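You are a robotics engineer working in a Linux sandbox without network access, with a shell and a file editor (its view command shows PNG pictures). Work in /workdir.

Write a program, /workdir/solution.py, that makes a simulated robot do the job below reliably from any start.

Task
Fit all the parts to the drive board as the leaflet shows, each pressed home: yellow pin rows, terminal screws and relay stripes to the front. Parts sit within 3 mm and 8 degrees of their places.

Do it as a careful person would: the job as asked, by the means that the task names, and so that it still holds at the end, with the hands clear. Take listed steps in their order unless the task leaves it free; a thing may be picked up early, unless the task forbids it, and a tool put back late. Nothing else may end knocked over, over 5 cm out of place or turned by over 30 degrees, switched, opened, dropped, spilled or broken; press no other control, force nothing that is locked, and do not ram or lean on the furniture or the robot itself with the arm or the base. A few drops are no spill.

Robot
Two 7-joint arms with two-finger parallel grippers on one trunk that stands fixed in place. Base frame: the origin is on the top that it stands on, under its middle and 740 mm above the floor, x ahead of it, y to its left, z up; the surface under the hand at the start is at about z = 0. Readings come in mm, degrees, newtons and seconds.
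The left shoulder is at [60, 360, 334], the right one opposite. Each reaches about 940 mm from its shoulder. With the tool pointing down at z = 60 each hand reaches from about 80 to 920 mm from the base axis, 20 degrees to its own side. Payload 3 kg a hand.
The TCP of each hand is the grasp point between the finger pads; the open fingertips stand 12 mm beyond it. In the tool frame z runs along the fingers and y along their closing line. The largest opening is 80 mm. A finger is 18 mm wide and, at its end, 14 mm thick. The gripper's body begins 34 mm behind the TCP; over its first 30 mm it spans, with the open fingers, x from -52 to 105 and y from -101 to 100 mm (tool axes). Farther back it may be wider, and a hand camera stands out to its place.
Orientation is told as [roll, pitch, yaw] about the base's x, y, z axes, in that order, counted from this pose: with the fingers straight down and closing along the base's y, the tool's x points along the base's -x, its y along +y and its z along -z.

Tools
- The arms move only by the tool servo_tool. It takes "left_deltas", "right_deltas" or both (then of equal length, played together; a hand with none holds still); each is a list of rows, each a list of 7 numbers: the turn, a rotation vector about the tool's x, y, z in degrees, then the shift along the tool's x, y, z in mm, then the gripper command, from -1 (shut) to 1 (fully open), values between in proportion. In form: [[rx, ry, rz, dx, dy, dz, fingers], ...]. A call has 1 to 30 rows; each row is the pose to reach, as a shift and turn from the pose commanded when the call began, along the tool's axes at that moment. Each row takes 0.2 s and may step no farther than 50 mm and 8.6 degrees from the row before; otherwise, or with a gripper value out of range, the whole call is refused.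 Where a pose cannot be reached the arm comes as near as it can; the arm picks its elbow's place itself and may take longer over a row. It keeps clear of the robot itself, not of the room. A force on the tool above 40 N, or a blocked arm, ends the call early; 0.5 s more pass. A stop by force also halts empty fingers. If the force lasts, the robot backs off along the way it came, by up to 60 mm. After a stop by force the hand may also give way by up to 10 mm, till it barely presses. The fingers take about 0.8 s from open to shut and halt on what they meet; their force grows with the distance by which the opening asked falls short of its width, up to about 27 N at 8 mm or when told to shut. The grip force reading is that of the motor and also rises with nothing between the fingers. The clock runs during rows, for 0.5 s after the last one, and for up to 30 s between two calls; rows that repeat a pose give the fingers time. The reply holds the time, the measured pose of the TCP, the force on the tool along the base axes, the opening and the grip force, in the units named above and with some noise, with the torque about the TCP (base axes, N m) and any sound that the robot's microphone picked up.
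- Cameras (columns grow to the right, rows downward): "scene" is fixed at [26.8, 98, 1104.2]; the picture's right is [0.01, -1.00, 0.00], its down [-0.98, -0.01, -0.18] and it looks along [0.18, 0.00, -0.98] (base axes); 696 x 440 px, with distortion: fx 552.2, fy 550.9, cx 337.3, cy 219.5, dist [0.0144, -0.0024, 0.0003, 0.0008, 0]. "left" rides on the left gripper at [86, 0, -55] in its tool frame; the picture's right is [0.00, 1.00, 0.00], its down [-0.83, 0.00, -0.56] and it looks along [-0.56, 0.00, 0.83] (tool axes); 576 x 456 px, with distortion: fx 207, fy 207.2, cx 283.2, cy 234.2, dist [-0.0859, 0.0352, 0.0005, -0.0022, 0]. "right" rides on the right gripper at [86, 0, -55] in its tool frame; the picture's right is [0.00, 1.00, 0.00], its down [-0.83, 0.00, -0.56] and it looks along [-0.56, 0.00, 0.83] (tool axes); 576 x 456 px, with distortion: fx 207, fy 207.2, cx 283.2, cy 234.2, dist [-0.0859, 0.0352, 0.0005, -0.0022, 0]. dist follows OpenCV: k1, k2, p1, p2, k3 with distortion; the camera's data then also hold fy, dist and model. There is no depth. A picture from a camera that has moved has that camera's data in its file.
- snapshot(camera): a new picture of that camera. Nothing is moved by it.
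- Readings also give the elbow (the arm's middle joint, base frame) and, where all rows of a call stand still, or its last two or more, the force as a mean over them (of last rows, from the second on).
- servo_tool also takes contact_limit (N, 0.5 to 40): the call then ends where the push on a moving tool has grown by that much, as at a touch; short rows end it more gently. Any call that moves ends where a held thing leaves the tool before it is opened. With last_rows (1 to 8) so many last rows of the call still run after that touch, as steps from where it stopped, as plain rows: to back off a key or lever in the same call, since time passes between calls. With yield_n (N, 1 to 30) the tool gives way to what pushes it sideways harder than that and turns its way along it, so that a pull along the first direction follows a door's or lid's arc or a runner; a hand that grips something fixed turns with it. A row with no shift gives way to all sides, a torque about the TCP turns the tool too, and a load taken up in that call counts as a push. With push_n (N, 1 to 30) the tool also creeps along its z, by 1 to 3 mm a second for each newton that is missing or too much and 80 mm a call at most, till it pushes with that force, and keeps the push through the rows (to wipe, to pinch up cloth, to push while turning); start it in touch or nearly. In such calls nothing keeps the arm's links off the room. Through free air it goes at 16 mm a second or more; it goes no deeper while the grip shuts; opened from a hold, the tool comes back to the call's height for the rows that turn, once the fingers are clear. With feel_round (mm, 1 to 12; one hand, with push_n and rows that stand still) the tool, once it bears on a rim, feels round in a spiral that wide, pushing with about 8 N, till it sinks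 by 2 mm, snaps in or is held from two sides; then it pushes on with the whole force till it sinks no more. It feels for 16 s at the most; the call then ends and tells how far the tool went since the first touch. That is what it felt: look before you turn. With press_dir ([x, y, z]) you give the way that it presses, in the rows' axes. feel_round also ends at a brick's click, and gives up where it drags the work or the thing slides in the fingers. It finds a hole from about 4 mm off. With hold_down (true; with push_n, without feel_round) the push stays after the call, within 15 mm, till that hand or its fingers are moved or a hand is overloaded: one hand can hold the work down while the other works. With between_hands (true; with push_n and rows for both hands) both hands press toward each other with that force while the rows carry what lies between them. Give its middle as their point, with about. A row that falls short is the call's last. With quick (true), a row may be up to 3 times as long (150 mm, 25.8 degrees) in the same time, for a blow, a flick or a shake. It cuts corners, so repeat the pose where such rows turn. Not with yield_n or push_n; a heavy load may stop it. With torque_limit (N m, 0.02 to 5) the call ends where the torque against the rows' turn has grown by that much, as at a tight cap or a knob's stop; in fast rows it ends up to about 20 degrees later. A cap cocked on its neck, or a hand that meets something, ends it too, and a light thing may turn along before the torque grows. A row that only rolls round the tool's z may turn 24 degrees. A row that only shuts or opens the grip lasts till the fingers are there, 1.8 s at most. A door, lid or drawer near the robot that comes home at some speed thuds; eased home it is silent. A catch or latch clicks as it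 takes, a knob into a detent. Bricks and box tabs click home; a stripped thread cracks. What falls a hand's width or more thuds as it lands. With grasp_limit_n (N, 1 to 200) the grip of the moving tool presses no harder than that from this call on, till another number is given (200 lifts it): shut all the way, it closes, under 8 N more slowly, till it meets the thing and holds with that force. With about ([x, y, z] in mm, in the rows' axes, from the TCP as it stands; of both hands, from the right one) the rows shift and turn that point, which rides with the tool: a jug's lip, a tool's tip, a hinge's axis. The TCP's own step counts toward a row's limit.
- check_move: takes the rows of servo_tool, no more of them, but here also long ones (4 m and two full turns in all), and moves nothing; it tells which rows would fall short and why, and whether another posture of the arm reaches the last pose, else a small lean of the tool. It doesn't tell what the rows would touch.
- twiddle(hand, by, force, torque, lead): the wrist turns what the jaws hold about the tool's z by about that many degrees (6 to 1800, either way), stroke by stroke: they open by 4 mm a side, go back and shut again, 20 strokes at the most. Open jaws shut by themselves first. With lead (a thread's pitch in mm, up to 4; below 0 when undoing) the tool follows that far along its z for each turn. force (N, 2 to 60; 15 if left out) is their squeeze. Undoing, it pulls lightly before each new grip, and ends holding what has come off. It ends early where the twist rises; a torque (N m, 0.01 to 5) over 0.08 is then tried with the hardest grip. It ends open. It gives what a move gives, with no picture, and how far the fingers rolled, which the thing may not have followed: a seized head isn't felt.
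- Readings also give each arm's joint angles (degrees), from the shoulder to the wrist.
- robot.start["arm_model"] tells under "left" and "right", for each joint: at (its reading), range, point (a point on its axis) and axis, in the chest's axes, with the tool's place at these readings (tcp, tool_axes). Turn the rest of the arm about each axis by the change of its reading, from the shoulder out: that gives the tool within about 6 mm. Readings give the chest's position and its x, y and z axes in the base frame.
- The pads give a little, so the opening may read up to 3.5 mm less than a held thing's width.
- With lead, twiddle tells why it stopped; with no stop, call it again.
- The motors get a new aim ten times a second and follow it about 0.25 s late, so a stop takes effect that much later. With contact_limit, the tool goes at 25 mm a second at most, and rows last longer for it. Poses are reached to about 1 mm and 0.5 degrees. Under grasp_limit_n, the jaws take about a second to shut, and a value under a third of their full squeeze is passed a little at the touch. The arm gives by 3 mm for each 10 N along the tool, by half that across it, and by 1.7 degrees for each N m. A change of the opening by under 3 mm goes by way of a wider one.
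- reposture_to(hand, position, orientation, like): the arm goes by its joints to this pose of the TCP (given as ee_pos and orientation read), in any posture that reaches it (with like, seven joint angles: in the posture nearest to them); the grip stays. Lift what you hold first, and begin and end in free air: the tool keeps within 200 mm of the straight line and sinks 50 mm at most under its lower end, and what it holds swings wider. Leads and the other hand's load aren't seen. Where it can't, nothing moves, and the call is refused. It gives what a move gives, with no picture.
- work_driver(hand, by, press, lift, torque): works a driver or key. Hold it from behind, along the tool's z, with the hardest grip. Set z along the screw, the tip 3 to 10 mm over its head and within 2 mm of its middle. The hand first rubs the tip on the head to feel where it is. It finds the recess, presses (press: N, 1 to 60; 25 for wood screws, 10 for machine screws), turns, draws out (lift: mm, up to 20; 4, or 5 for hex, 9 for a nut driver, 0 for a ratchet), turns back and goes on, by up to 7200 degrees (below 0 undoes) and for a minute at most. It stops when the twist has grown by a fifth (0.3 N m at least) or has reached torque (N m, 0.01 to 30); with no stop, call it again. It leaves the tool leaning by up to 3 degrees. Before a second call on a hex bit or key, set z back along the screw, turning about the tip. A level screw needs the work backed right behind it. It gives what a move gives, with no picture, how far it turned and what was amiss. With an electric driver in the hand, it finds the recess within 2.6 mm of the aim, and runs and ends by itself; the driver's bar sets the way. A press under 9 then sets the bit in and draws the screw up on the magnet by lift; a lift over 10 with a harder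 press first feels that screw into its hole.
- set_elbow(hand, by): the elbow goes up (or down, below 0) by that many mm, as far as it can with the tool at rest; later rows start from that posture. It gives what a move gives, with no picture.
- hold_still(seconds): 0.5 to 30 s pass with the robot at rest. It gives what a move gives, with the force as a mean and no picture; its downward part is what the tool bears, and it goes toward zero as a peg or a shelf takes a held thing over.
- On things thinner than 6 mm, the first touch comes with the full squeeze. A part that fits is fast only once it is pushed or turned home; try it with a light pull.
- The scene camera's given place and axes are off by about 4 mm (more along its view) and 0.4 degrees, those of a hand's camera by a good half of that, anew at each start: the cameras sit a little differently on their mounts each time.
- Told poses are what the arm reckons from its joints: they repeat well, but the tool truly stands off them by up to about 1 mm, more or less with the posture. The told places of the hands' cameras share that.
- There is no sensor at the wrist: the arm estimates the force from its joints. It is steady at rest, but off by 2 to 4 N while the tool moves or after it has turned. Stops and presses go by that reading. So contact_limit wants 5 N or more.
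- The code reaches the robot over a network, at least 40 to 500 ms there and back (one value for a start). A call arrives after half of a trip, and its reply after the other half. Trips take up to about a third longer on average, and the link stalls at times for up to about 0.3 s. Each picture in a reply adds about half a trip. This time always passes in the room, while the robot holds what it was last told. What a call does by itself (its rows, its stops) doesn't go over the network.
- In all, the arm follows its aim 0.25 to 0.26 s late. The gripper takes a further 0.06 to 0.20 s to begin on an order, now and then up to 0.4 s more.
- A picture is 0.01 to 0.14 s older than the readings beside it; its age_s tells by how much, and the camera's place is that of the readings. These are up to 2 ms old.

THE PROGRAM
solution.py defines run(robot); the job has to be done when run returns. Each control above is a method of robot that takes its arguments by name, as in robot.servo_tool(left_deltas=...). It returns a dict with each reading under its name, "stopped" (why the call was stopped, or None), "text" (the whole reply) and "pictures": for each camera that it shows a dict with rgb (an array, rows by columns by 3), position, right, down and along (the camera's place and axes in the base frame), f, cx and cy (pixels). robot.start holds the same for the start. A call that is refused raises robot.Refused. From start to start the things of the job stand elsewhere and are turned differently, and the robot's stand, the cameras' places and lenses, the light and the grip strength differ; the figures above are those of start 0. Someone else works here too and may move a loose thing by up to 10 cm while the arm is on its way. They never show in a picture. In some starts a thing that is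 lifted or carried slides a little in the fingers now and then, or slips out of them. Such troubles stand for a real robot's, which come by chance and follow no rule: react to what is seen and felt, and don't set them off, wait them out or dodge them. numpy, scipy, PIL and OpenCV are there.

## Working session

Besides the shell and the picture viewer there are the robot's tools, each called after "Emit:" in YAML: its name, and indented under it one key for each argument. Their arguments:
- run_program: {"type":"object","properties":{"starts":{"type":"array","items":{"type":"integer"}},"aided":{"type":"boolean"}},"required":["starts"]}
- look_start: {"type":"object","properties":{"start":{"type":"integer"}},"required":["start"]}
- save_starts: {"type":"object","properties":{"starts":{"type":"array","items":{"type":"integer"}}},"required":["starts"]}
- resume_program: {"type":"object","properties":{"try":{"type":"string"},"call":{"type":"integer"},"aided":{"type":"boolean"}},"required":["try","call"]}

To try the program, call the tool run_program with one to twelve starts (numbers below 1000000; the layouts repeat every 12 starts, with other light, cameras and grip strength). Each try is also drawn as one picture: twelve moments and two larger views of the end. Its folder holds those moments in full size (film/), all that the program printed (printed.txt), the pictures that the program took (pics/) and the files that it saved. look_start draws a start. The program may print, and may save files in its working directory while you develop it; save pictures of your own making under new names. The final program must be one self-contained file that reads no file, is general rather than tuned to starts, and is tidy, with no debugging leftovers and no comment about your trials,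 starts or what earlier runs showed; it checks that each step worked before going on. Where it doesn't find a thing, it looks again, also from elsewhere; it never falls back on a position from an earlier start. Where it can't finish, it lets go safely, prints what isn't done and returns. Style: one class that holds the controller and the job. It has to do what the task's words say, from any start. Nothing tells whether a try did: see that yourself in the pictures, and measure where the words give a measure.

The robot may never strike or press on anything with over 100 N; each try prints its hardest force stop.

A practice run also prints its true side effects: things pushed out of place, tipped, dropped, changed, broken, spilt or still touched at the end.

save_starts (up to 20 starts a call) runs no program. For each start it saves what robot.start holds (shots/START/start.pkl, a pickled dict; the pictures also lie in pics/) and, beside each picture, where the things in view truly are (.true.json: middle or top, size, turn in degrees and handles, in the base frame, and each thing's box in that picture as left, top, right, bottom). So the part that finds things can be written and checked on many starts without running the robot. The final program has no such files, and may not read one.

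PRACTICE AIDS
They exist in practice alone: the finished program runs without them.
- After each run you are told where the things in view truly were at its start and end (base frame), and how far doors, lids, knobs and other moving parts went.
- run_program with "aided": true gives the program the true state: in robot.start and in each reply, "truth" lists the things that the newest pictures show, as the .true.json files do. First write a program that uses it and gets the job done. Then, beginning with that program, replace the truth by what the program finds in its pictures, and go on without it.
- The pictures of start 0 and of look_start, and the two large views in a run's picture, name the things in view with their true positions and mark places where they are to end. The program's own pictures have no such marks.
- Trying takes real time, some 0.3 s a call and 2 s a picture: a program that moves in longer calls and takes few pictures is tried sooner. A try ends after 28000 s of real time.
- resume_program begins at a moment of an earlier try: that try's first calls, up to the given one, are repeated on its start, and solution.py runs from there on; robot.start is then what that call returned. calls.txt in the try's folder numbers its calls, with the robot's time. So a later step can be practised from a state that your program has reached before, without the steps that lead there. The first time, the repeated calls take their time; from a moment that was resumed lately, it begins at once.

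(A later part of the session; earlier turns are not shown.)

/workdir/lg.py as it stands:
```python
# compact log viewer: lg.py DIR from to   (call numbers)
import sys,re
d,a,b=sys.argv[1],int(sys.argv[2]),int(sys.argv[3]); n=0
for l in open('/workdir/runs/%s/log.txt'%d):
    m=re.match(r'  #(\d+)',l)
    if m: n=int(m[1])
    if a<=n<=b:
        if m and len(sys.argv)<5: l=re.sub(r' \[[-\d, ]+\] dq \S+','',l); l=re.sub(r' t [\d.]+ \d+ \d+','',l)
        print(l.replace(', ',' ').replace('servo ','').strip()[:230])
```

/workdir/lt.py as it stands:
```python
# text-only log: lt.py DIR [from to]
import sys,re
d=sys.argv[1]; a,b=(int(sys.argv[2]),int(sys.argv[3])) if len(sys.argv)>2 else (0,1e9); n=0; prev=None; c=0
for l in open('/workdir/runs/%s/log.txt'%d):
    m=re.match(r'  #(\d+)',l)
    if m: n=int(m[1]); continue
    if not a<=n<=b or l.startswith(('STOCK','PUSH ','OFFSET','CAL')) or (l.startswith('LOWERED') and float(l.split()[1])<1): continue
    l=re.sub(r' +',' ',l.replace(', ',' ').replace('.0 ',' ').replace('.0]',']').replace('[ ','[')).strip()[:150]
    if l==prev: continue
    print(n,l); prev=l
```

View /workdir/v/a.png

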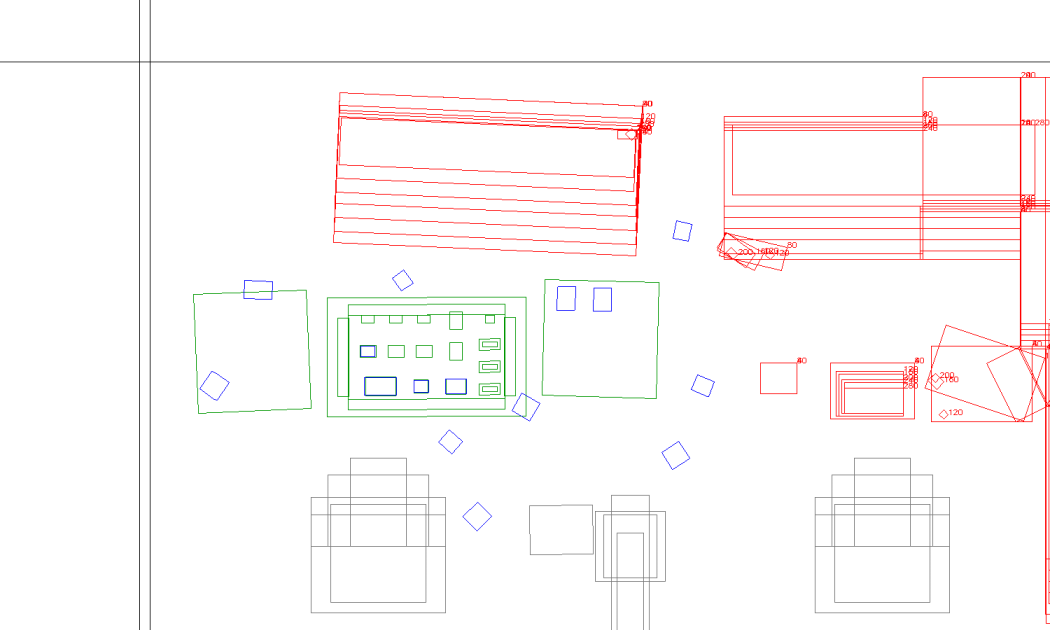

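```bash
cd /workdir && cat t14.py t12.py | head -60; python3 lt.py 020_start115 880 1300 | cut -c1-220 | head -90
```

```text
# offline take_stock test: t14.py RUN [starts]
from t12 import *
import dev
from t17 import state
def job(d):
    L=startno(d)%12; fat=fatten(d); e=fat(next(e for e in loadall(d+'/events.pk') if e.kind in('survey','stock')))
    j=world(L) if e.kind=='survey' else state(d,e.n); j.things=[]; V=e.near if e.kind=='survey' else e.views; t0=time.time(); j.take_stock(V); o=[]; dt=time.time()-t0
    hid=joined(j.fixed,j.clutter); S=sightings(V,j.board,hid)
    for t in j.things:
        u=min((u for u in TR[L] if u['name']==t.model.name),key=lambda u:np.linalg.norm(t.middle-u['centre'])); dd=np.linalg.norm(t.middle-u['centre'])
        if dd>8: o.append('   off %s %s %.1f %s'%(t.model.name,t.middle.round(),t.merit,u['centre']))
    for u in TR[L]:
        if u['name'] in LOOKS and not any(t.model.name==u['name'] and np.linalg.norm(t.middle-u['centre'])<20 for t in j.things):
            P,pl=S[u['name']]; k=np.linalg.norm((P-u['centre'])[:,:2],axis=1).argmin(); sh=nearest_views(V,P[k],joined(hid,j.walls,j.supports)); f=sh and glimpsed(model_of(u['name']),sh,P[k],j.ground(P[k]),j.random)
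            o.append('   miss %s %s sight %s pl %.1f rank %d views %d %s'%(u['name'],u['centre'],P[k].round(),pl[k],(pl>pl[k]).sum(),len(sh),f and (f.middle.round(),round(f.merit,1),round(f.edges,1),round(f.colour,1))))
    print('\n'.join(['L%d %d %.0fs %s'%(L,len(j.things),dt,np.sort([t.merit for t in j.things])[:4].round(1))]+o),flush=True)
Pool(2).map(job,[d for d in rundirs(int(sys.argv[1])) if len(sys.argv)<3 or str(startno(d)%12) in sys.argv[2:]],1)
from dev import *
from multiprocessing import Pool
W=pickle.load(open('worlds.pkl','rb'))
W[3].parts.append(('purple gyro module',shift(315,333,11)@turn(Z,55)@turn(X,180)))
def world(L):
    r=Record(start=dict(start(0)))
    for h in HANDS: r.start[h+'_joint angles']=PARKED
    j=Assembler(r); w=W[L]; vars(j).update(vars(w)); j.arm=j.arms[0]
    j.things=[Record(model=model_of(n),socket=None,moves=0) for n,p in w.parts]
    for t,(n,p) in zip(j.things,w.parts): put(t,p)
    return j
def put(t,p): t.pose=p; t.boxes=placed(p,t.model.boxes); t.middle=carry(p,t.model.middle); t.examined=True
def tilt(T): return np.degrees(np.arccos(min(1,-T[2,2])))*np.sign(T[2,0])
def desc(p):
    g=p.start.grasps; i=p.index; G=g.poses[i]
    return '%s %s c%.1f w%.1f [%.0f %.1f s%.0f]>[%.0f %.1f s%.0f]'%(p.arm.name[0],'xyz'[np.abs(G[:3,1]).argmax()],p.cost,g.weakness[i],*[x for s in (p.start,p.goal) for x in (tilt(s.pose@G),s.costs[i],s.strains[p.arm.name,g.way[i]])])+(' skew%d'%p.start.skew if p.start.skew else '')+('' if p.goal.in_socket else ' @%s t%.0f'%(p.goal.pose[:3,3].round().astype(int),yt(p.goal.pose)[1]))
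def job(L):
    j=world(L); out=[]; T=time.time()
    for s in SOCKETS:
        t=next(t for t in j.things if t.model.name==s.name and not t.socket); o='L%d %s %s t%.0f'%(L,s.name[:10],t.middle.round().astype(int),yt(t.pose)[1]); t0=time.time(); c=0
        for k in range(4):
            try: p=j.plan(t,s)
            except Setback as e: o+=' FAIL'; c=99; break
            o+=' | '+desc(p); put(t,p.goal.pose); t.moves+=1; j.arm=p.arm; c+=p.cost
            if p.goal.in_socket: break
        put(t,j.home(s)); t.socket=s
        if c>float(sys.argv[1]): out.append(o+' %.0fs'%(time.time()-t0))
    print('\n'.join(out),'total %.0f'%(time.time()-T),flush=True)
if __name__=='__main__': Pool(2).map(job,eval(sys.argv[2]),1)
890 FIT red blade fuse e1.6 c1.5 r0.00 a0 rest [94.5 206.2 2.3] [-116.7 86.3] TRUE [94 207 2] 64 87
890 NUDGE red blade fuse [94.5 206.2 2.3] right [28.3 -28.3 0. ] c13.7 o64 t-27
912 FIT red blade fuse e2.2 c1.4 r0.00 a0 rest [112.5 185.5 2.2] [-135.1 86.3] TRUE [112 186 2] 45 87
912 NUDGE red blade fuse [112.5 185.5 2.2] right [-10.4 -38.6 0. ] c9.7 o51 t-24
926 FIT red blade fuse e2.1 c1.7 r0.00 a0 rest [97.8 158.2 2.4] [56. 86.3] TRUE [97 158 2] 56 87
926 NUDGE red blade fuse [97.8 158.2 2.4] right [34.6 -20. 0. ] c8.1 o40 t12
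944 FIT red blade fuse e2 c1.6 r0.00 a0 rest [119.9 145.3 2.2] [-113.8 86.3] TRUE [119 145 2] 67 87
944 NUDGE red blade fuse [119.9 145.3 2.2] right [38.6 10.4 0. ] c9.2 o43 t12
956 FIT red blade fuse e2.2 c1.6 r0.00 a0 rest [154.2 147.6 2.5] [43.4 86.3] TRUE [154 148 2] 43 87
956 NUDGE red blade fuse [154.2 147.6 2.5] right [-38.6 -10.4 0. ] c9.9 o37 t-10
967 FIT red blade fuse e1.3 c1.8 r0.00 a0 rest [116.8 145.2 2.3] [36.5 86.3] TRUE [117 145 2] 37 87
967 NUDGE red blade fuse [116.8 145.2 2.3] right [-40. 0. 0.] c8.3 o50 t16
987 FIT red blade fuse e1.9 c1.8 r0.00 a0 rest [81.9 146.9 2.2] [32.2 86.3] TRUE [82 147 2] 33 87
987 NUDGE red blade fuse [81.9 146.9 2.2] right [40. 0. 0.] c9.7 o49 t19
1003 FIT red blade fuse e2.5 c1.6 r0.00 a0 rest [113.9 141.5 2.1] [-177.2 86.3] TRUE [114 142 2] 2 87
1003 NUDGE red blade fuse [113.9 141.5 2.1] right [-34.6 -20. 0. ] c7.8 o28 t-8
1012 UNFILLED red blade fuse
1012 FILL red blade fuse 90 18
1021 FIT red blade fuse e2.4 c1.7 r0.00 a0 rest [84.9 124.5 2. ] [-166.3 86.3] TRUE [85 125 2] 14 87
1021 PLAN right x c39.8 w2.1 width 18.5 G [-0. -11. 11.3] [-1 0.3 s27]>[-1 0.2 s13] @[255 79 16] t86
1027 AGAIN d [0.3 -0.4 -0. ] r [0. -0. 0.1] e1.5 c1 [85.4 124.3 2. ] [-166.4 86.3] TRUE [85 125 2] 14 87
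1032 AGAIN held d [-0.1 0.1 -0.1] r [-0. -1.9 -0. ] e2 c0.9 [247.9 71.9 46.9] [135.3 88.3] TRUE [247 72 47] -45 87
1043 FIT red blade fuse e1.7 c1.8 r0.00 a0 rest [247.9 72. 17.4] [133.9 86.3] TRUE [247 72 17] -46 87
1043 NUDGE red blade fuse [247.9 72. 17.4] right [40. 0. 0.] c7.5 o34 t-19
1060 FIT red blade fuse e1.2 c1.7 r0.00 a0 rest [282. 70.7 17.3] [134.2 86.3] TRUE [281 71 17] -45 87
1060 NUDGE red blade fuse [282. 70.7 17.3] right [10.4 38.6 0. ] c7 o71 t-9
1072 FIT red blade fuse e1.3 c1.8 r0.00 a0 rest [289.4 96.8 17.6] [-27.7 86.3] TRUE [289 97 17] -27 87
1072 NUDGE red blade fuse [289.4 96.8 17.6] right [0. 40. 0.] c7.7 o35 t23
1087 FIT red blade fuse e2 c1.7 r0.00 a0 [286.5 129.7 17. ] [-179.9 88.1] TRUE [286 130 17] 0 86
1087 NUDGE red blade fuse [286.5 129.7 17. ] right [-34.6 20. 0. ] c8 o51 t-3
1098 FIT red blade fuse e0.6 c-0.4 r-0.27 a10 [266.8 174.2 21. ] [-51.4 141.8] TRUE [279 139 5] -3 62
1098 SETBACK the red blade fuse is not where it was seen
1113 FIT red blade fuse e1 c0.8 r0.00 a0 [279.4 139.1 5.1] [-3. 58.6] TRUE [279 139 5] -3 62
1118 FIT red blade fuse e1.1 c0.8 r0.00 a0 [279. 139.7 7.7] [176.4 43.3] TRUE [279 139 5] -3 62
1118 PLAN right x c3.8 w2.2 width 18.5 G [-0. -7.8 20.8] [-13 0.4 s12]>[30 0.5 s13] SOCKET
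1120 AGAIN d [-2.2 -0.1 0.5] r [0.1 0. 0.3] e0.4 c-1.5 [279.3 142. 7.7] [176.1 43.3] TRUE [279 139 5] -3 62
1120 SETBACK the red blade fuse has moved
1127 FIT red blade fuse e1 c0.1 r0.00 a0 [279.1 136.5 7.6] [176.4 55.9] TRUE [279 139 5] -3 62
1131 FIT red blade fuse e1.1 c0.5 r0.68 a0 [279.3 139.3 5. ] [177.7 57.6] TRUE [279 139 5] -3 62
1131 SETBACK the red blade fuse is not where it was seen
1150 FIT red blade fuse e0 c1.4 r0.19 a2 rest [283.4 194.6 19. ] [88. 86.3] TRUE [279 139 5] -3 62
1154 FIT red blade fuse e0.2 c1.2 r0.31 a2 rest [284.7 194.2 18.7] [89.4 86.3] TRUE [279 139 5] -3 62
1154 SETBACK the red blade fuse is not where it was seen
1177 SETBACK no camera can get a view
1199 SETBACK no red blade fuse is to be seen
1199 UNFILLED red blade fuse
1199 FILL orange terminal plug 90 54
1214 FIT orange terminal plug e1.9 c1 r0.78 a0 rest [378.9 324.1 9.7] [-50.7 0. ] TRUE [379 324 10] -49 0
1214 PLAN right x c7 w1.6 width 9.8 G [-0. -5.8 25.5] [30 3.1 s19]>[30 0.9 s52] SOCKET
1217 AGAIN d [0.1 -0.3 0. ] r [0.8 0. -1.4] e2.4 c1.5 [378.8 324.4 9.7] [-49.1 0. ] TRUE [379 324 10] -49 0
1222 AGAIN held d [0.3 0. 0.3] r [0. 1.6 -0. ] e1 c1.6 [324. 200. 61.9] [-90.1 1.3] TRUE [324 200 62] -90 1
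1234 PUSHED 10.1 snap
1241 FIT orange terminal plug e1.4 c1.6 r0.65 a0 rest [323.4 200.4 32.1] [-90.5 0. ] TRUE [324 200 32] -90 0
1241 FILLED orange terminal plug
1241 FILL green terminal plug -84 54
1261 FIT green terminal plug e1.4 c1.6 r0.75 a0 rest [148.9 255.9 9.8] [-135.2 0. ] TRUE [149 256 10] -135 0
1261 PLAN right x c10.8 w1.8 width 14.8 G [0. 7. 25.8] [-25 1.7 s32]>[-25 0.4 s16] @[168 56 0] t0
1266 AGAIN d [0.7 0.1 -0.3] r [-0.3 0. -0.6] e1.8 c0.8 [149.3 255.3 9.8] [-134.6 0. ] TRUE [149 256 10] -135 0
1271 AGAIN held d [0.2 -0. 0.2] r [-0. -0.7 0. ] e2.7 c1.6 [168.2 56.3 39.5] [-89.8 0.5] TRUE [168 57 40] -90 0
1280 FIT green terminal plug e1.2 c1.6 r0.72 a0 rest [168.3 55.8 10.1] [-90.7 0. ] TRUE [168 56 10] -90 0
1280 PLAN right x c3.5 w1.1 width 14.8 G [0. 0.7 22.7] [0 0 s14]>[0 0 s20] SOCKET
1282 AGAIN d [0.5 0.1 0. ] r [0. -0. -0.9] e0.3 c1.5 [168.8 55.7 10.1] [-89.8 0. ] TRUE [168 56 10] -90 0
1287 AGAIN held d [0.5 -0.1 0.6] r [0. 2.7 -0. ] e0.6 c1 [323.8 374.7 61.1] [-89.7 2.6] TRUE [324 374 62] -90 0
1300 PUSHED 10.2 snap
```

```bash
cd /workdir && for d in runs/019_* runs/020_*; do b=$(basename $d); echo == $b; python3 lt.py $b | awk '/ FILL /{f=($0~/fuse/); if(f)print $1,$3} f&&/PLAN|NUDGE|SETBACK/' | sed -e 's/width [0-9.]* G \[[^]]*\] //' | cut -c1-110 | awk '/PLAN.*SOCKET/&&prev~/^[0-9]+ (red|blue|yellow)$/{prev="";next}{if(prev!="")print prev; prev=$0}END{if(prev!="")print prev}' | head -22; done 2>&1 | grep -v "^$" | head -120
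```

```text
== 019_start105
660 yellow
678 PLAN right x c15.4 w2.3 [-4 0.3 s56]>[-4 0.2 s36] @[257 -49 16] t86
703 PLAN right x c7.9 w3.3 [-36 1.1 s25]>[50 1.4 s52] SOCKET
775 red
775 PLAN right x c14.2 w2.1 [-1 0.3 s14]>[-1 0.2 s32] @[271 -63 16] t86
803 PLAN right x c7.2 w2.8 [56 2.1 s22]>[-30 0.6 s12] SOCKET
== 019_start106
457 yellow
463 PLAN right x c15.7 w2.1 [1 0.3 s21]>[1 0.2 s40] @[145 159 2] t86
483 PLAN right x c10.4 w4.2 [-26 1.1 s17]>[60 2.4 s91] SOCKET
516 blue
528 PLAN right x c22.8 w3.9 [39 5.7 s10]>[39 1.1 s21] @[257 -1 16] t86
550 PLAN right x c8.6 w3.4 [-31 1.3 s23]>[55 2.5 s42] SOCKET
582 red
596 PLAN right x c17.4 w2.2 [1 0.5 s9]>[1 0.3 s8] @[513 -56 2] t86
612 PLAN left x c11.8 w3.5 [41 1.3 s38]>[-45 1.4 s140] SOCKET
== 019_start107
659 blue
682 PLAN right x c14.3 w2.1 [24 0.3 s51]>[1 0.2 s12] @[264 15 16] t86
690 SETBACK the fingers missed the blue blade fuse
709 SETBACK the blue blade fuse is not where it was seen
718 SETBACK no camera can get a view
737 SETBACK the blue blade fuse is not where it was seen
761 SETBACK the blue blade fuse is not where it was seen
782 SETBACK no camera can get a view
822 PLAN right x c15.3 w2.9 [19 0.9 s15]>[19 0.6 s18] @[257 31 16] t86
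839 PLAN right x c7.4 w3.5 [41 1.2 s23]>[-45 1.4 s14] SOCKET
876 red
886 PLAN right x c14.6 w2.1 [1 0.4 s9]>[1 0.2 s12] @[271 17 16] t86
906 PLAN right x c8.9 w3.6 [46 3 s21]>[-40 1 s28] SOCKET
== 019_start108
457 yellow
457 PLAN right x c22 w5.2 [24 4.3 s19]>[24 0.5 s9] skew15 @[335 -65 16] t86
464 SETBACK the fingers missed the yellow blade fuse
472 SETBACK the yellow blade fuse is not where it was seen
489 PLAN left x c24.4 w5.2 [24 4.1 s23]>[24 0.4 s14] skew-45 @[232 -97 2] t86
500 SETBACK the fingers missed the yellow blade fuse
512 PLAN right x c18.6 w2.9 [19 1.2 s16]>[19 0.6 s25] @[161 -33 2] t86
542 PLAN left x c9.9 w3.5 [41 1.2 s13]>[-45 1.4 s115] SOCKET
579 blue
592 PLAN left x c16.9 w3.3 [-21 2.6 s18]>[-21 0.5 s16] @[335 -95 16] t86
608 PLAN right x c6.7 w2.9 [46 1.4 s24]>[-40 0.9 s12] SOCKET
== 019_start113
556 blue
562 PLAN right x c17.5 w2.5 [-4 0.7 s9]>[-4 0.3 s21] @[225 -15 16] t86
588 PLAN right x c9.8 w2.7 [-31 2.6 s11]>[55 2.8 s43] SOCKET
619 red
633 PLAN left x c24.9 w5.7 [29 2.8 s20]>[29 0.7 s59] @[223 -8 16] t86
657 PLAN left x c10.8 w3.4 [51 3.6 s14]>[-35 2.1 s22] SOCKET
663 SETBACK the red blade fuse has moved
669 PLAN left x c10.7 w3.4 [51 3.5 s14]>[-35 2.1 s23] SOCKET
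674 SETBACK the red blade fuse has moved
680 PLAN left x c10.7 w3.4 [51 3.5 s14]>[-35 2.1 s22] SOCKET
== 020_start110
530 yellow
536 NUDGE yellow blade fuse [286.5 -14.1 1.8] left [-38.6 -10.4 0. ] c9.5 o74 t4
554 PLAN left x c14.3 w6.2 [36 2.1 s12]>[-50 3.5 s99] SOCKET
584 blue
596 NUDGE blue blade fuse [411.9 191.4 5.6] left [20. 34.6 0. ] c10.5 o43 t4
611 SETBACK the blue blade fuse is not where it was seen
633 NUDGE blue blade fuse [414.9 192.6 2.2] left [10.4 38.6 0. ] c12.5 o39 t-0
650 NUDGE blue blade fuse [419.4 226.5 2.5] right [20. 34.6 0. ] c14.4 o36 t-1
666 PLAN right x c29.4 w5.5 [31 7 s13]>[31 0.7 s23] skew-30 @[287 -95 16] t86
677 SETBACK the fingers missed the blue blade fuse
687 NUDGE blue blade fuse [426.4 254.4 2. ] right [-10.4 38.6 0. ] c9.6 o43 t1
703 PLAN right x c25.3 w3.3 [21 2.1 s13]>[21 0.5 s13] skew-15 @[280 -97 16] t86
723 PLAN right x c8.1 w2.9 [51 2.6 s14]>[-35 1.2 s12] SOCKET
756 red
772 PLAN left x c16.3 w2.6 [-11 0.7 s14]>[-11 0.4 s15] @[287 -95 16] t86
798 PLAN right x c8.9 w3.4 [51 2.8 s23]>[-35 1.1 s11] SOCKET
== 020_start112
585 yellow
594 NUDGE yellow blade fuse [405.8 313.7 1.9] right [-20. -34.6 0. ] c13.1 o73 t-16
619 PLAN right x c18.9 w2.3 [-6 0.5 s15]>[-6 0.4 s13] @[216 81 16] t86
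639 PLAN left x c9.4 w3.3 [-36 0.9 s14]>[50 3.1 s23] SOCKET
688 blue
700 PLAN right x c18.9 w3.3 [-9 1.2 s87]>[-9 0.5 s18] @[207 72 16] t86
721 PLAN right x c8.5 w3.1 [46 2.4 s15]>[-40 1 s17] SOCKET
752 red
758 NUDGE red blade fuse [154.2 163.1 2.3] right [-20. -34.6 0. ] c13 o63 t9
774 NUDGE red blade fuse [149.9 139.3 2.3] right [-20. -34.6 0. ] c10.7 o62 t-2
790 NUDGE red blade fuse [144.2 113.5 2.4] right [-28.3 28.3 0. ] c8 o64 t-13
799 NUDGE red blade fuse [144.3 113.6 2.5] right [-28.3 28.3 0. ] c9.1 o73 t-14
811 NUDGE red blade fuse [144. 113.3 2.3] right [-28.3 28.3 0. ] c8.4 o79 t-11
820 NUDGE red blade fuse [144.2 113.5 2.2] right [-28.3 28.3 0. ] c9.6 o47 t5
831 PLAN right x c29.2 w2.2 [1 0.5 s18]>[1 0.3 s13] @[191 72 16] t86
854 PLAN right x c11.2 w4 [51 3.6 s15]>[-35 0.8 s55] SOCKET
== 020_start114
606 yellow
620 NUDGE yellow blade fuse [410.8 336.3 5.6] left [10.4 -38.6 0. ] c11.2 o22 t26
634 PLAN right z c25.8 w5.8 [2 0.4 s14]>[2 0.3 s13] @[241 56 21] t91
655 PLAN left x c11.8 w3.3 [-36 1 s121]>[50 3.1 s5] SOCKET
694 blue
700 NUDGE blue blade fuse [456.4 147.3 1.9] left [-40. 0. 0.] c11.4 o46 t-7
725 PLAN left x c24.6 w4.1 [-21 3.7 s18]>[-21 0.4 s42] @[225 49 16] t86
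746 PLAN left x c12.9 w4.3 [36 2.5 s33]>[-50 4.2 s15] SOCKET
782 red
797 PLAN right x c18.3 w2.1 [-1 0.5 s11]>[-1 0.2 s13] @[232 65 16] t86
813 PLAN left x c11.9 w3.5 [-41 2.6 s14]>[45 1.6 s110] SOCKET
== 020_start115
699 yellow
718 PLAN left x c16.8 w2.1 [-1 0.2 s18]>[-1 0.2 s38] @[255 49 16] t86
744 PLAN right x c8.6 w2.8 [56 2.6 s71]>[-30 0.6 s14] SOCKET
784 blue
790 PLAN right x c14.4 w2.3 [1 0.1 s15]>[4 0.2 s12] @[257 72 16] t86
814 PLAN right x c8.4 w2.9 [46 1.4 s95]>[-40 0.9 s50] SOCKET
839 red
845 NUDGE red blade fuse [42.7 217.8 2.1] right [40. 0. 0.] c15.7 o59 t-26
872 NUDGE red blade fuse [65.5 208.6 2.2] right [38.6 -10.4 0. ] c12.8 o75 t-22
890 NUDGE red blade fuse [94.5 206.2 2.3] right [28.3 -28.3 0. ] c13.7 o64 t-27
912 NUDGE red blade fuse [112.5 185.5 2.2] right [-10.4 -38.6 0. ] c9.7 o51 t-24
926 NUDGE red blade fuse [97.8 158.2 2.4] right [34.6 -20. 0. ] c8.1 o40 t12
944 NUDGE red blade fuse [119.9 145.3 2.2] right [38.6 10.4 0. ] c9.2 o43 t12
956 NUDGE red blade fuse [154.2 147.6 2.5] right [-38.6 -10.4 0. ] c9.9 o37 t-10
967 NUDGE red blade fuse [116.8 145.2 2.3] right [-40. 0. 0.] c8.3 o50 t16
987 NUDGE red blade fuse [81.9 146.9 2.2] right [40. 0. 0.] c9.7 o49 t19
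1003 NUDGE red blade fuse [113.9 141.5 2.1] right [-34.6 -20. 0. ] c7.8 o28 t-8
1012 red
1021 PLAN right x c39.8 w2.1 [-1 0.3 s27]>[-1 0.2 s13] @[255 79 16] t86
```

```bash
cd /workdir && python3 lg.py 020_start112 619 636 | cut -c1-230; echo; python3 lg.py 020_start112 706 717 | cut -c1-230; echo; python3 lg.py 020_start112 790 797 | cut -c1-230; cat src/c_board.py | head -60
```

```text
#619 r 20 [367.9 307.5 67.2] [-9.7 -34.0 95.2] F [-0.7 -1.4 -9.6] w 0.0 20.0
FIT orange terminal plug e1.3 c1.7 r0.74 a0 rest [414.5 258.7   9.9] [44.5  0. ] TRUE [415.0 259.0 10.0] 45.0 0
PLAN right x c18.9 w2.3 width 18.5 G [ -0.  -10.7  17.3] [-6 0.5 s15]>[-6 0.4 s13] @[216  81  16] t86
#621 r 2 [334.4 287.6 99.5] [-9.8 -34.0 95.2] F [1.0 0.9 -9.6] w 30.0 0.2
#622 repos r 0 [330.0 298.8 182.4] [21.0 -21.0 59.2] F [0.1 0.6 -7.3] w 30.0 0.0
#623 repos r 0 [348.4 230.8 257.1] [14.0 5.8 28.1] F [-2.1 -0.2 -5.0] w 30.0 0.0
#624 repos r 0 [353.3 285.8 105.3] [-0.2 -6.3 -30.4] F [-0.8 1.2 -0.1] w 30.0 0.1
#625 r 3 [385.7 285.3 43.2] [0.1 -6.3 -30.4] F [-2.5 -0.4 -1.9] w 30.0 0.1
AGAIN  d [ 0.4 -0.1 -0. ] r [-0.1  0.  -0.6] e1.7 c1.4 [390.9 282.3   2.1] [60.2 86.3] TRUE [391.0 282.0 2.0] -120.0 87
#627 r 11 [386.0 285.3 12.9] [0.1 -6.3 -30.4] F [1.8 0.7 1.5] w 30.0 0.1
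LOWERED -0.4
#628 r 1 [386.1 285.3 12.9] [0.1 -6.3 -30.4] F [1.1 0.6 1.2] w 18.1 31.9
#629 r 6 [386.0 284.9 43.4] [0.1 -6.3 -30.4] F [1.7 1.0 0.7] w 18.1 32.2
#630 r 26 [217.6 63.9 57.3] [-0.3 -6.3 90.0] F [0.9 0.4 -8.2] w 18.1 32.0
AGAIN held d [-0.2  0.1 -0.3] r [ 0.  -0.4 -0. ] e2.8 c1.1 [216.1  72.3  46.9] [179.9  86.7] TRUE [217.0 72.0 47.0] 1.0 87
#632 r 11 [217.3 64.1 28.0] [-0.2 -6.3 90.0] F [0.9 0.4 4.1] w 18.1 32.4
LOWERED 1.2
#633 r 1 [216.8 64.1 27.9] [0.0 -6.2 90.0] F [0.1 0.1 4.5] w 29.1 0.2
#634 r 4 [217.2 63.8 56.2] [-0.2 -6.3 90.0] F [-0.4 1.9 0.3] w 29.1 0.0
#635 r 3 [237.0 135.6 72.1] [0.3 -19.0 83.5] F [2.3 1.9 1.2] w 0.0 24.7

#706 r 1 [40.1 100.7 13.0] [0.0 -8.6 -134.7] F [-2.5 -0.4 0.1] w 17.3 31.9
#707 r 6 [40.0 100.5 42.7] [0.0 -8.6 -134.7] F [-0.7 0.5 0.1] w 17.3 32.1
#708 r 4 [108.5 101.1 100.7] [0.0 -8.6 -134.7] F [-1.2 0.0 -0.7] w 17.3 32.2
#709 repos r 0 [409.6 172.7 301.5] [-34.0 -5.1 91.0] F [-0.9 -0.4 2.2] w 17.3 31.6
#710 repos r 0 [289.4 138.9 176.4] [-12.5 -13.6 50.1] F [0.3 1.5 4.4] w 17.3 31.8
#711 repos r 0 [211.5 72.2 107.5] [-0.2 -8.7 0.2] F [0.7 0.5 8.3] w 17.3 32.2
#712 r 4 [212.6 71.0 57.9] [-0.2 -8.7 0.3] F [-0.6 0.7 7.3] w 17.3 31.8
AGAIN held d [0.1 0.1 0.2] r [-0.   3.9  0. ] e2.6 c0.7 [215.6  71.8  46.9] [-89.8  90.2] TRUE [217.0 71.0 47.0] 90.0 87
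#714 r 11 [212.4 70.9 28.3] [-0.2 -8.8 0.3] F [1.7 -0.5 2.6] w 17.3 31.9
LOWERED 0.5
#715 r 1 [212.4 71.1 28.2] [-0.1 -8.7 -0.1] F [0.0 0.3 5.0] w 29.3 0.1
#716 r 4 [212.2 70.5 57.2] [-0.1 -8.8 0.0] F [0.3 -0.7 1.8] w 29.3 0.0
#717 r 3 [289.6 51.2 65.4] [-8.7 -14.3 10.2] F [1.3 -0.4 -0.5] w 0.0 23.6

#790 r 2 [91.3 107.2 54.9] [-15.5 -35.1 -134.6] F [0.8 1.5 0.7] w 0.0 24.5
FIT red blade fuse e1.8 c1.4 r0.00 a0 rest [144.2 113.5   2.4] [-167.5   86.3] TRUE [145.0 113.0 2.0] 13.0 87
NUDGE red blade fuse [144.2 113.5   2.4] right [-28.3  28.3   0. ] c8.0 o64 t-13
#792 r 18 [185.3 118.2 52.4] [12.3 -2.5 -44.4] F [0.1 2.4 3.9] w 63.6 0.1
#793 r 11 [185.9 118.3 33.8] [12.2 -2.6 -44.6] F [-0.3 -1.5 1.0] w 63.6 0.0 stopped in row 6 (right hand): the force on the tool changed by as much as was asked; the commanded pose now lies on the row's line as far along as the to
LOWERED 11.2
#794 r 4 [186.5 117.7 63.5] [12.3 -2.5 -44.6] F [1.3 -0.4 0.5] w 63.6 0.2
#795 r 12 [131.4 70.7 63.3] [-18.7 -29.1 -93.3] F [0.3 0.0 -3.8] w 0.0 19.6
#797 r 11 [114.0 59.0 50.2] [2.0 -33.1 -166.2] F [0.0 0.1 -5.1] w 0.0 19.3


# ---------------------------------------------------------------- the drive board
# Its frame lies in the middle of its face, with x to the right and y to the back.

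BOARD_HEIGHT = 21.5
BOARD_HALF = (112, 75)
LABELS = (  # the print on the board: text, x, y, width, height
    ('MOTOR A', -84.3, 43.5, 26.5, 4.1), ('MOTOR B', -44.6, 43.5, 26.3, 4.1), ('MOTOR C', -4.3, 43.5, 26.7, 4.1),
    ('DRIVER A', -84.05, -5.1, 27.8, 4.1), ('DRIVER B', -44.3, -5., 27.6, 4.1), ('DRIVER C', -4.1, -4.9, 27.6, 4.1),
    ('RELAY A', 42.1, 34.7, 24.7, 4.1), ('RELAY B', 41.9, -9.2, 24.4, 4.1), ('12 V IN', 89.5, 43.6, 19.1, 4.1),
    ('10 A', 89.7, 6.95, 11.6, 4.1), ('15 A', 89.65, -24.95, 11.6, 4.1), ('20 A', 89.4, -56.9, 11.9, 4.1),
    ('PROCESSOR', -65.85, -59.6, 28.6, 3.2), ('GYRO', -8.2, -55.85, 17., 4.1), ('RADIO', 42.05, -57.1, 18., 4.1),
    ('BALL', -91.5, -69.35, 16., 4.6), ('ROBOT', -70.5, -69.3, 22., 4.6), ('DRIVE', -49., -69.25, 18.2, 4.6),
    ('BOARD', -26.6, -69.25, 22., 4.6), ('REV C', -2.65, -69.2, 18.5, 4.6))
PRINT_STEP = .33
SOCKETS = [  # in the leaflet's order, with how deep the part goes in
    Record(name=name, x=x, y=y, length=length, width=width, height=height, depth=depth)
    for name, places, length, width, height, depth in (
        ('white radio module', [(42, -42)], 28, 22, 8.5, 6),
        ('purple gyro module', [(-8, -42)], 20.5, 19.5, 8.5, 6),
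        ('blue processor module', [(-66, -42)], 43, 27, 8.5, 6),
        ('red driver module', [(-84, 8), (-44, 8), (-4, 8)], 23, 17, 8.5, 6),
        ('yellow blade fuse', [(90, -46)], 21, 7.5, 8.5, 6.5),
        ('blue blade fuse', [(90, -14)], 21, 7.5, 8.5, 6.5),
        ('red blade fuse', [(90, 18)], 21, 7.5, 8.5, 6.5),
        ('orange terminal plug', [(90, 54)], 13, 11.6, 8.5, 8),
        ('green terminal plug', [(-84, 54), (-44, 54), (-4, 54)], 18, 11.6, 8.5, 8),
        ('black relay', [(42, 52), (42, 8)], 18, 25, 10.5, 9))
    for x, y in places]
SOCKET_BOXES = boxes_of([(s.x - s.length / 2, s.x + s.length / 2, s.y - s.width / 2, s.y + s.width / 2, 0, s.height)
                         for s in SOCKETS])
BOARD_BOXES = boxes_of([  # the base plate, the face, the room under it, the clamps, the coloured fields of the fuses
    (-142, 142, -85, 85, -BOARD_HEIGHT, -15.5), (-112, 112, -75, 75, -1.6, 0), (-112, 112, -60, 60, -15.5, -1),
    (111, 127, -56, 56, -15.5, 3), (-127, -111, -56, 56, -15.5, 3),
    *[(s.x - 15, s.x + 15, s.y - 8, s.y + 8, 0, .1) for s in SOCKETS if 'fuse' in s.name]])


@functools.cache
def print_of(text, width, height):
    """A label as it looks from above."""
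    sheet = Image.new('L', (700, 120))
    ImageDraw.Draw(sheet).text((10, 10), text, 255, ImageFont.load_default(72), stroke_width=2)
    ink = np.array(sheet.crop(sheet.getbbox()), np.float32)
    size, rim = np.array(ink.shape[::-1]), 30
    grid = plane(np.eye(4), width / 2 + 1, height / 2 + 1, PRINT_STEP)[..., :2] / (width, -height)
    return sample(cv2.GaussianBlur(np.pad(ink, rim), None, 4), grid * size + (size - 1) / 2 + rim)


def peak_of(scores):
    """The best score of a map and its offset from the middle (rightward, upward), between the cells."""
    row, column = np.add(np.unravel_index(scores[1:-1, 1:-1].argmax(), np.subtract(scores.shape, 2)), 1)
    before, best, after = np.transpose([scores[row, column - 1:column + 2], scores[row - 1:row + 2, column]])
    between = np.clip((before - after) / np.minimum(before - 2 * best + after, -1e-6) / 2, -1, 1)
    return best[0], ((column, row) + between - np.array(scores.shape[::-1]) // 2) * (1, -1)


def find_labels(view, board, reach):
    """The labels that a view shows near their places: their spots on the board and the rays to them."""
    found = []
```

```bash
cd /workdir && cat fs.py; python3 lg.py 020_start110 340 348 | cut -c1-200; echo; python3 lt.py 020_start114 455 520 | cut -c1-200; echo;  python3 lg.py 020_start114 993 1002 | cut -c1-200; echo; python3 lg.py 020_start120 478 489 | cut -c1-200
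```

```text
# stats of FIT lines: fs.py RUN..
import re,glob,sys,numpy as np,collections
D=collections.defaultdict(list)
for r in sys.argv[1:]:
  for f in glob.glob('runs/%s_start*/log.txt'%r):
    for l in open(f):
        m=re.match(r'FIT (.*) e(\S+) c(\S+) r(\S+) a(\S+) (rest)? ?\[(.*?)\] \[(.*?)\] TRUE \[(.*?)\]',l)
        if m:
            d=np.linalg.norm(np.array(m[7].split(),float)-np.array(m[9].split(','),float))
            D[m[1].split()[-1] if 'module' not in m[1] else m[1],d<3.5].append((float(m[2]),float(m[3]),int(m[5])))
for k in sorted(D):
    v=sorted(D[k],key=lambda x:(x[0]+x[1])*(1 if k[1] else -1)); print(k,len(v),' '.join('%.1f/%.1f/%d'%x for x in v[:7]),'minc',min(x[1] for x in v))
#341 r 11 [287.1 290.3 84.3] [0.2 -20.8 92.6] F [1.1 -2.7 -1.7] w 0.0 27.3
#343 r 21 [402.2 222.1 75.0] [-24.4 -17.8 -23.8] F [2.9 -7.9 -3.6] w 0.0 26.5
FIT red driver module e1.4 c0.9 r0.23 a0 rest [327.6 224.3  34.6] [-91.1   0. ] TRUE [328.0 224.0 35.0] -90.0 2
FILLED red driver module
FILL red driver module -44 8
#345 r 7 [456.4 401.2 73.9] [17.4 -15.6 -25.7] F [4.2 -9.2 -3.3] w 0.0 27.6
SETBACK the right arm finds no way to its parking place
#347 r 7 [447.2 397.9 122.7] [3.1 -25.9 16.6] F [3.3 -7.6 -2.7] w 0.0 27.1
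#348 repos r 0 [406.4 248.9 233.4] [-2.7 10.5 39.7] F [2.8 -4.2 -2.9] w 0.0 27.5

467 FIT red driver module e1.5 c1 r0.24 a0 rest [328. 383.7 34.6] [-89.7 0. ] TRUE [328 384 35] -90 0
467 FILLED red driver module
467 FILL red driver module -4 8
473 FIT red driver module e1.1 c0.1 r0.96 a4 [346.4 44.2 33.7] [-91. 47.4] TRUE [328 384 35] -90 0
477 FIT red driver module e0.7 c-0.1 r-0.09 a2 [346.1 46.5 33.2] [75.5 64.5] TRUE [328 384 35] -90 0
477 SETBACK the red driver module is not where it was seen
491 SETBACK no camera can get a view

#993 r 2 [100.0 144.1 79.5] [-18.8 -21.1 -108.8] F [2.6 1.5 -1.0] w 0.0 27.9
#994 repos r 0 [502.1 -18.9 320.0] [14.5 1.4 123.1] F [0.6 1.5 0.8] w 0.0 27.2
#995 repos r 0 [478.6 -360.4 662.9] [0.0 0.0 0.0] F [1.6 -1.4 2.1] w 0.0 27.8
#996 repos l 0 [349.1 81.2 339.2] [-5.6 21.7 -38.0] F [-1.0 0.5 -2.3] w 0.0 27.6
#997 repos l 0 [87.9 225.1 96.1] [-0.1 44.9 -57.4] F [-2.2 1.9 -0.3] w 0.0 27.5
#998 l 2 [87.8 225.0 55.9] [0.4 45.0 -57.0] F [-1.9 1.5 -1.0] w 24.2 0.1
AGAIN  d [-0.2 -0.8 -0.2] r [ 0.1  0.  -0.1] e1.0 c1.5 [ 87.5 224.1   9.5] [122.7   0. ] TRUE [87.0 225.0 10.0] 123.0 0
#1000 l 11 [87.8 225.3 48.5] [0.3 44.9 -57.2] F [0.5 0.2 -1.3] w 24.2 0.1
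LOWERED 22.7
#1001 l 6 [87.8 224.6 78.6] [0.3 44.8 -57.2] F [-0.2 0.8 -1.8] w 24.2 0.1
SETBACK the fingers missed the green terminal plug
#1002 l 2 [88.2 224.8 118.4] [0.1 44.8 -57.5] F [-0.5 1.3 -1.5] w 24.2 0.1

#478 repos l 0 [362.3 76.3 104.1] [-14.1 -33.6 144.3] F [2.2 -1.7 0.0] w 0.0 29.5
#479 l 2 [388.5 60.8 78.8] [-14.2 -33.7 144.4] F [1.6 -0.1 -0.9] w 0.0 30.0
#481 l 18 [365.8 -9.1 50.7] [-10.0 -22.1 -128.9] F [1.1 0.5 -1.8] w 0.0 29.8
FIT yellow blade fuse e2.0 c1.5 r0.00 a0 rest [414.4  16.7   1.8] [-146.4   86.3] TRUE [415.0 17.0 2.0] 33.0 87
PLAN left x c21.7 w5.4 width 18.5 G [ -0.  -13.1  22.4] [19 2.5 s10]>[19 0.3 s11] skew15 @[337 -72  16] t86
#483 l 17 [421.9 8.2 46.3] [0.2 18.8 138.5] F [1.8 -2.4 -1.7] w 32.0 0.1
AGAIN  d [0.2 0.2 0.1] r [-0.2 -0.   0.7] e1.5 c1.5 [414.4  16.5   1.8] [-147.1   86.3] TRUE [415.0 17.0 2.0] 33.0 87
#485 l 11 [422.4 8.1 14.9] [0.2 18.8 138.7] F [0.4 1.7 0.3] w 32.0 0.2
LOWERED -0.2
#486 l 1 [425.2 7.9 16.5] [0.1 19.0 138.8] F [5.7 0.7 1.4] w 0.7 39.7
#487 l 1 [425.1 7.9 16.5] [0.1 19.0 138.8] F [-0.5 1.6 -0.4] w 32.6 0.0
#488 l 6 [422.8 8.6 46.4] [0.1 19.0 138.8] F [0.3 1.5 -0.8] w 32.6 0.1
SETBACK the fingers missed the yellow blade fuse
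#489 l 10 [381.8 53.8 80.6] [-3.5 -38.0 142.3] F [0.2 0.1 -0.9] w 0.0 30.1
```

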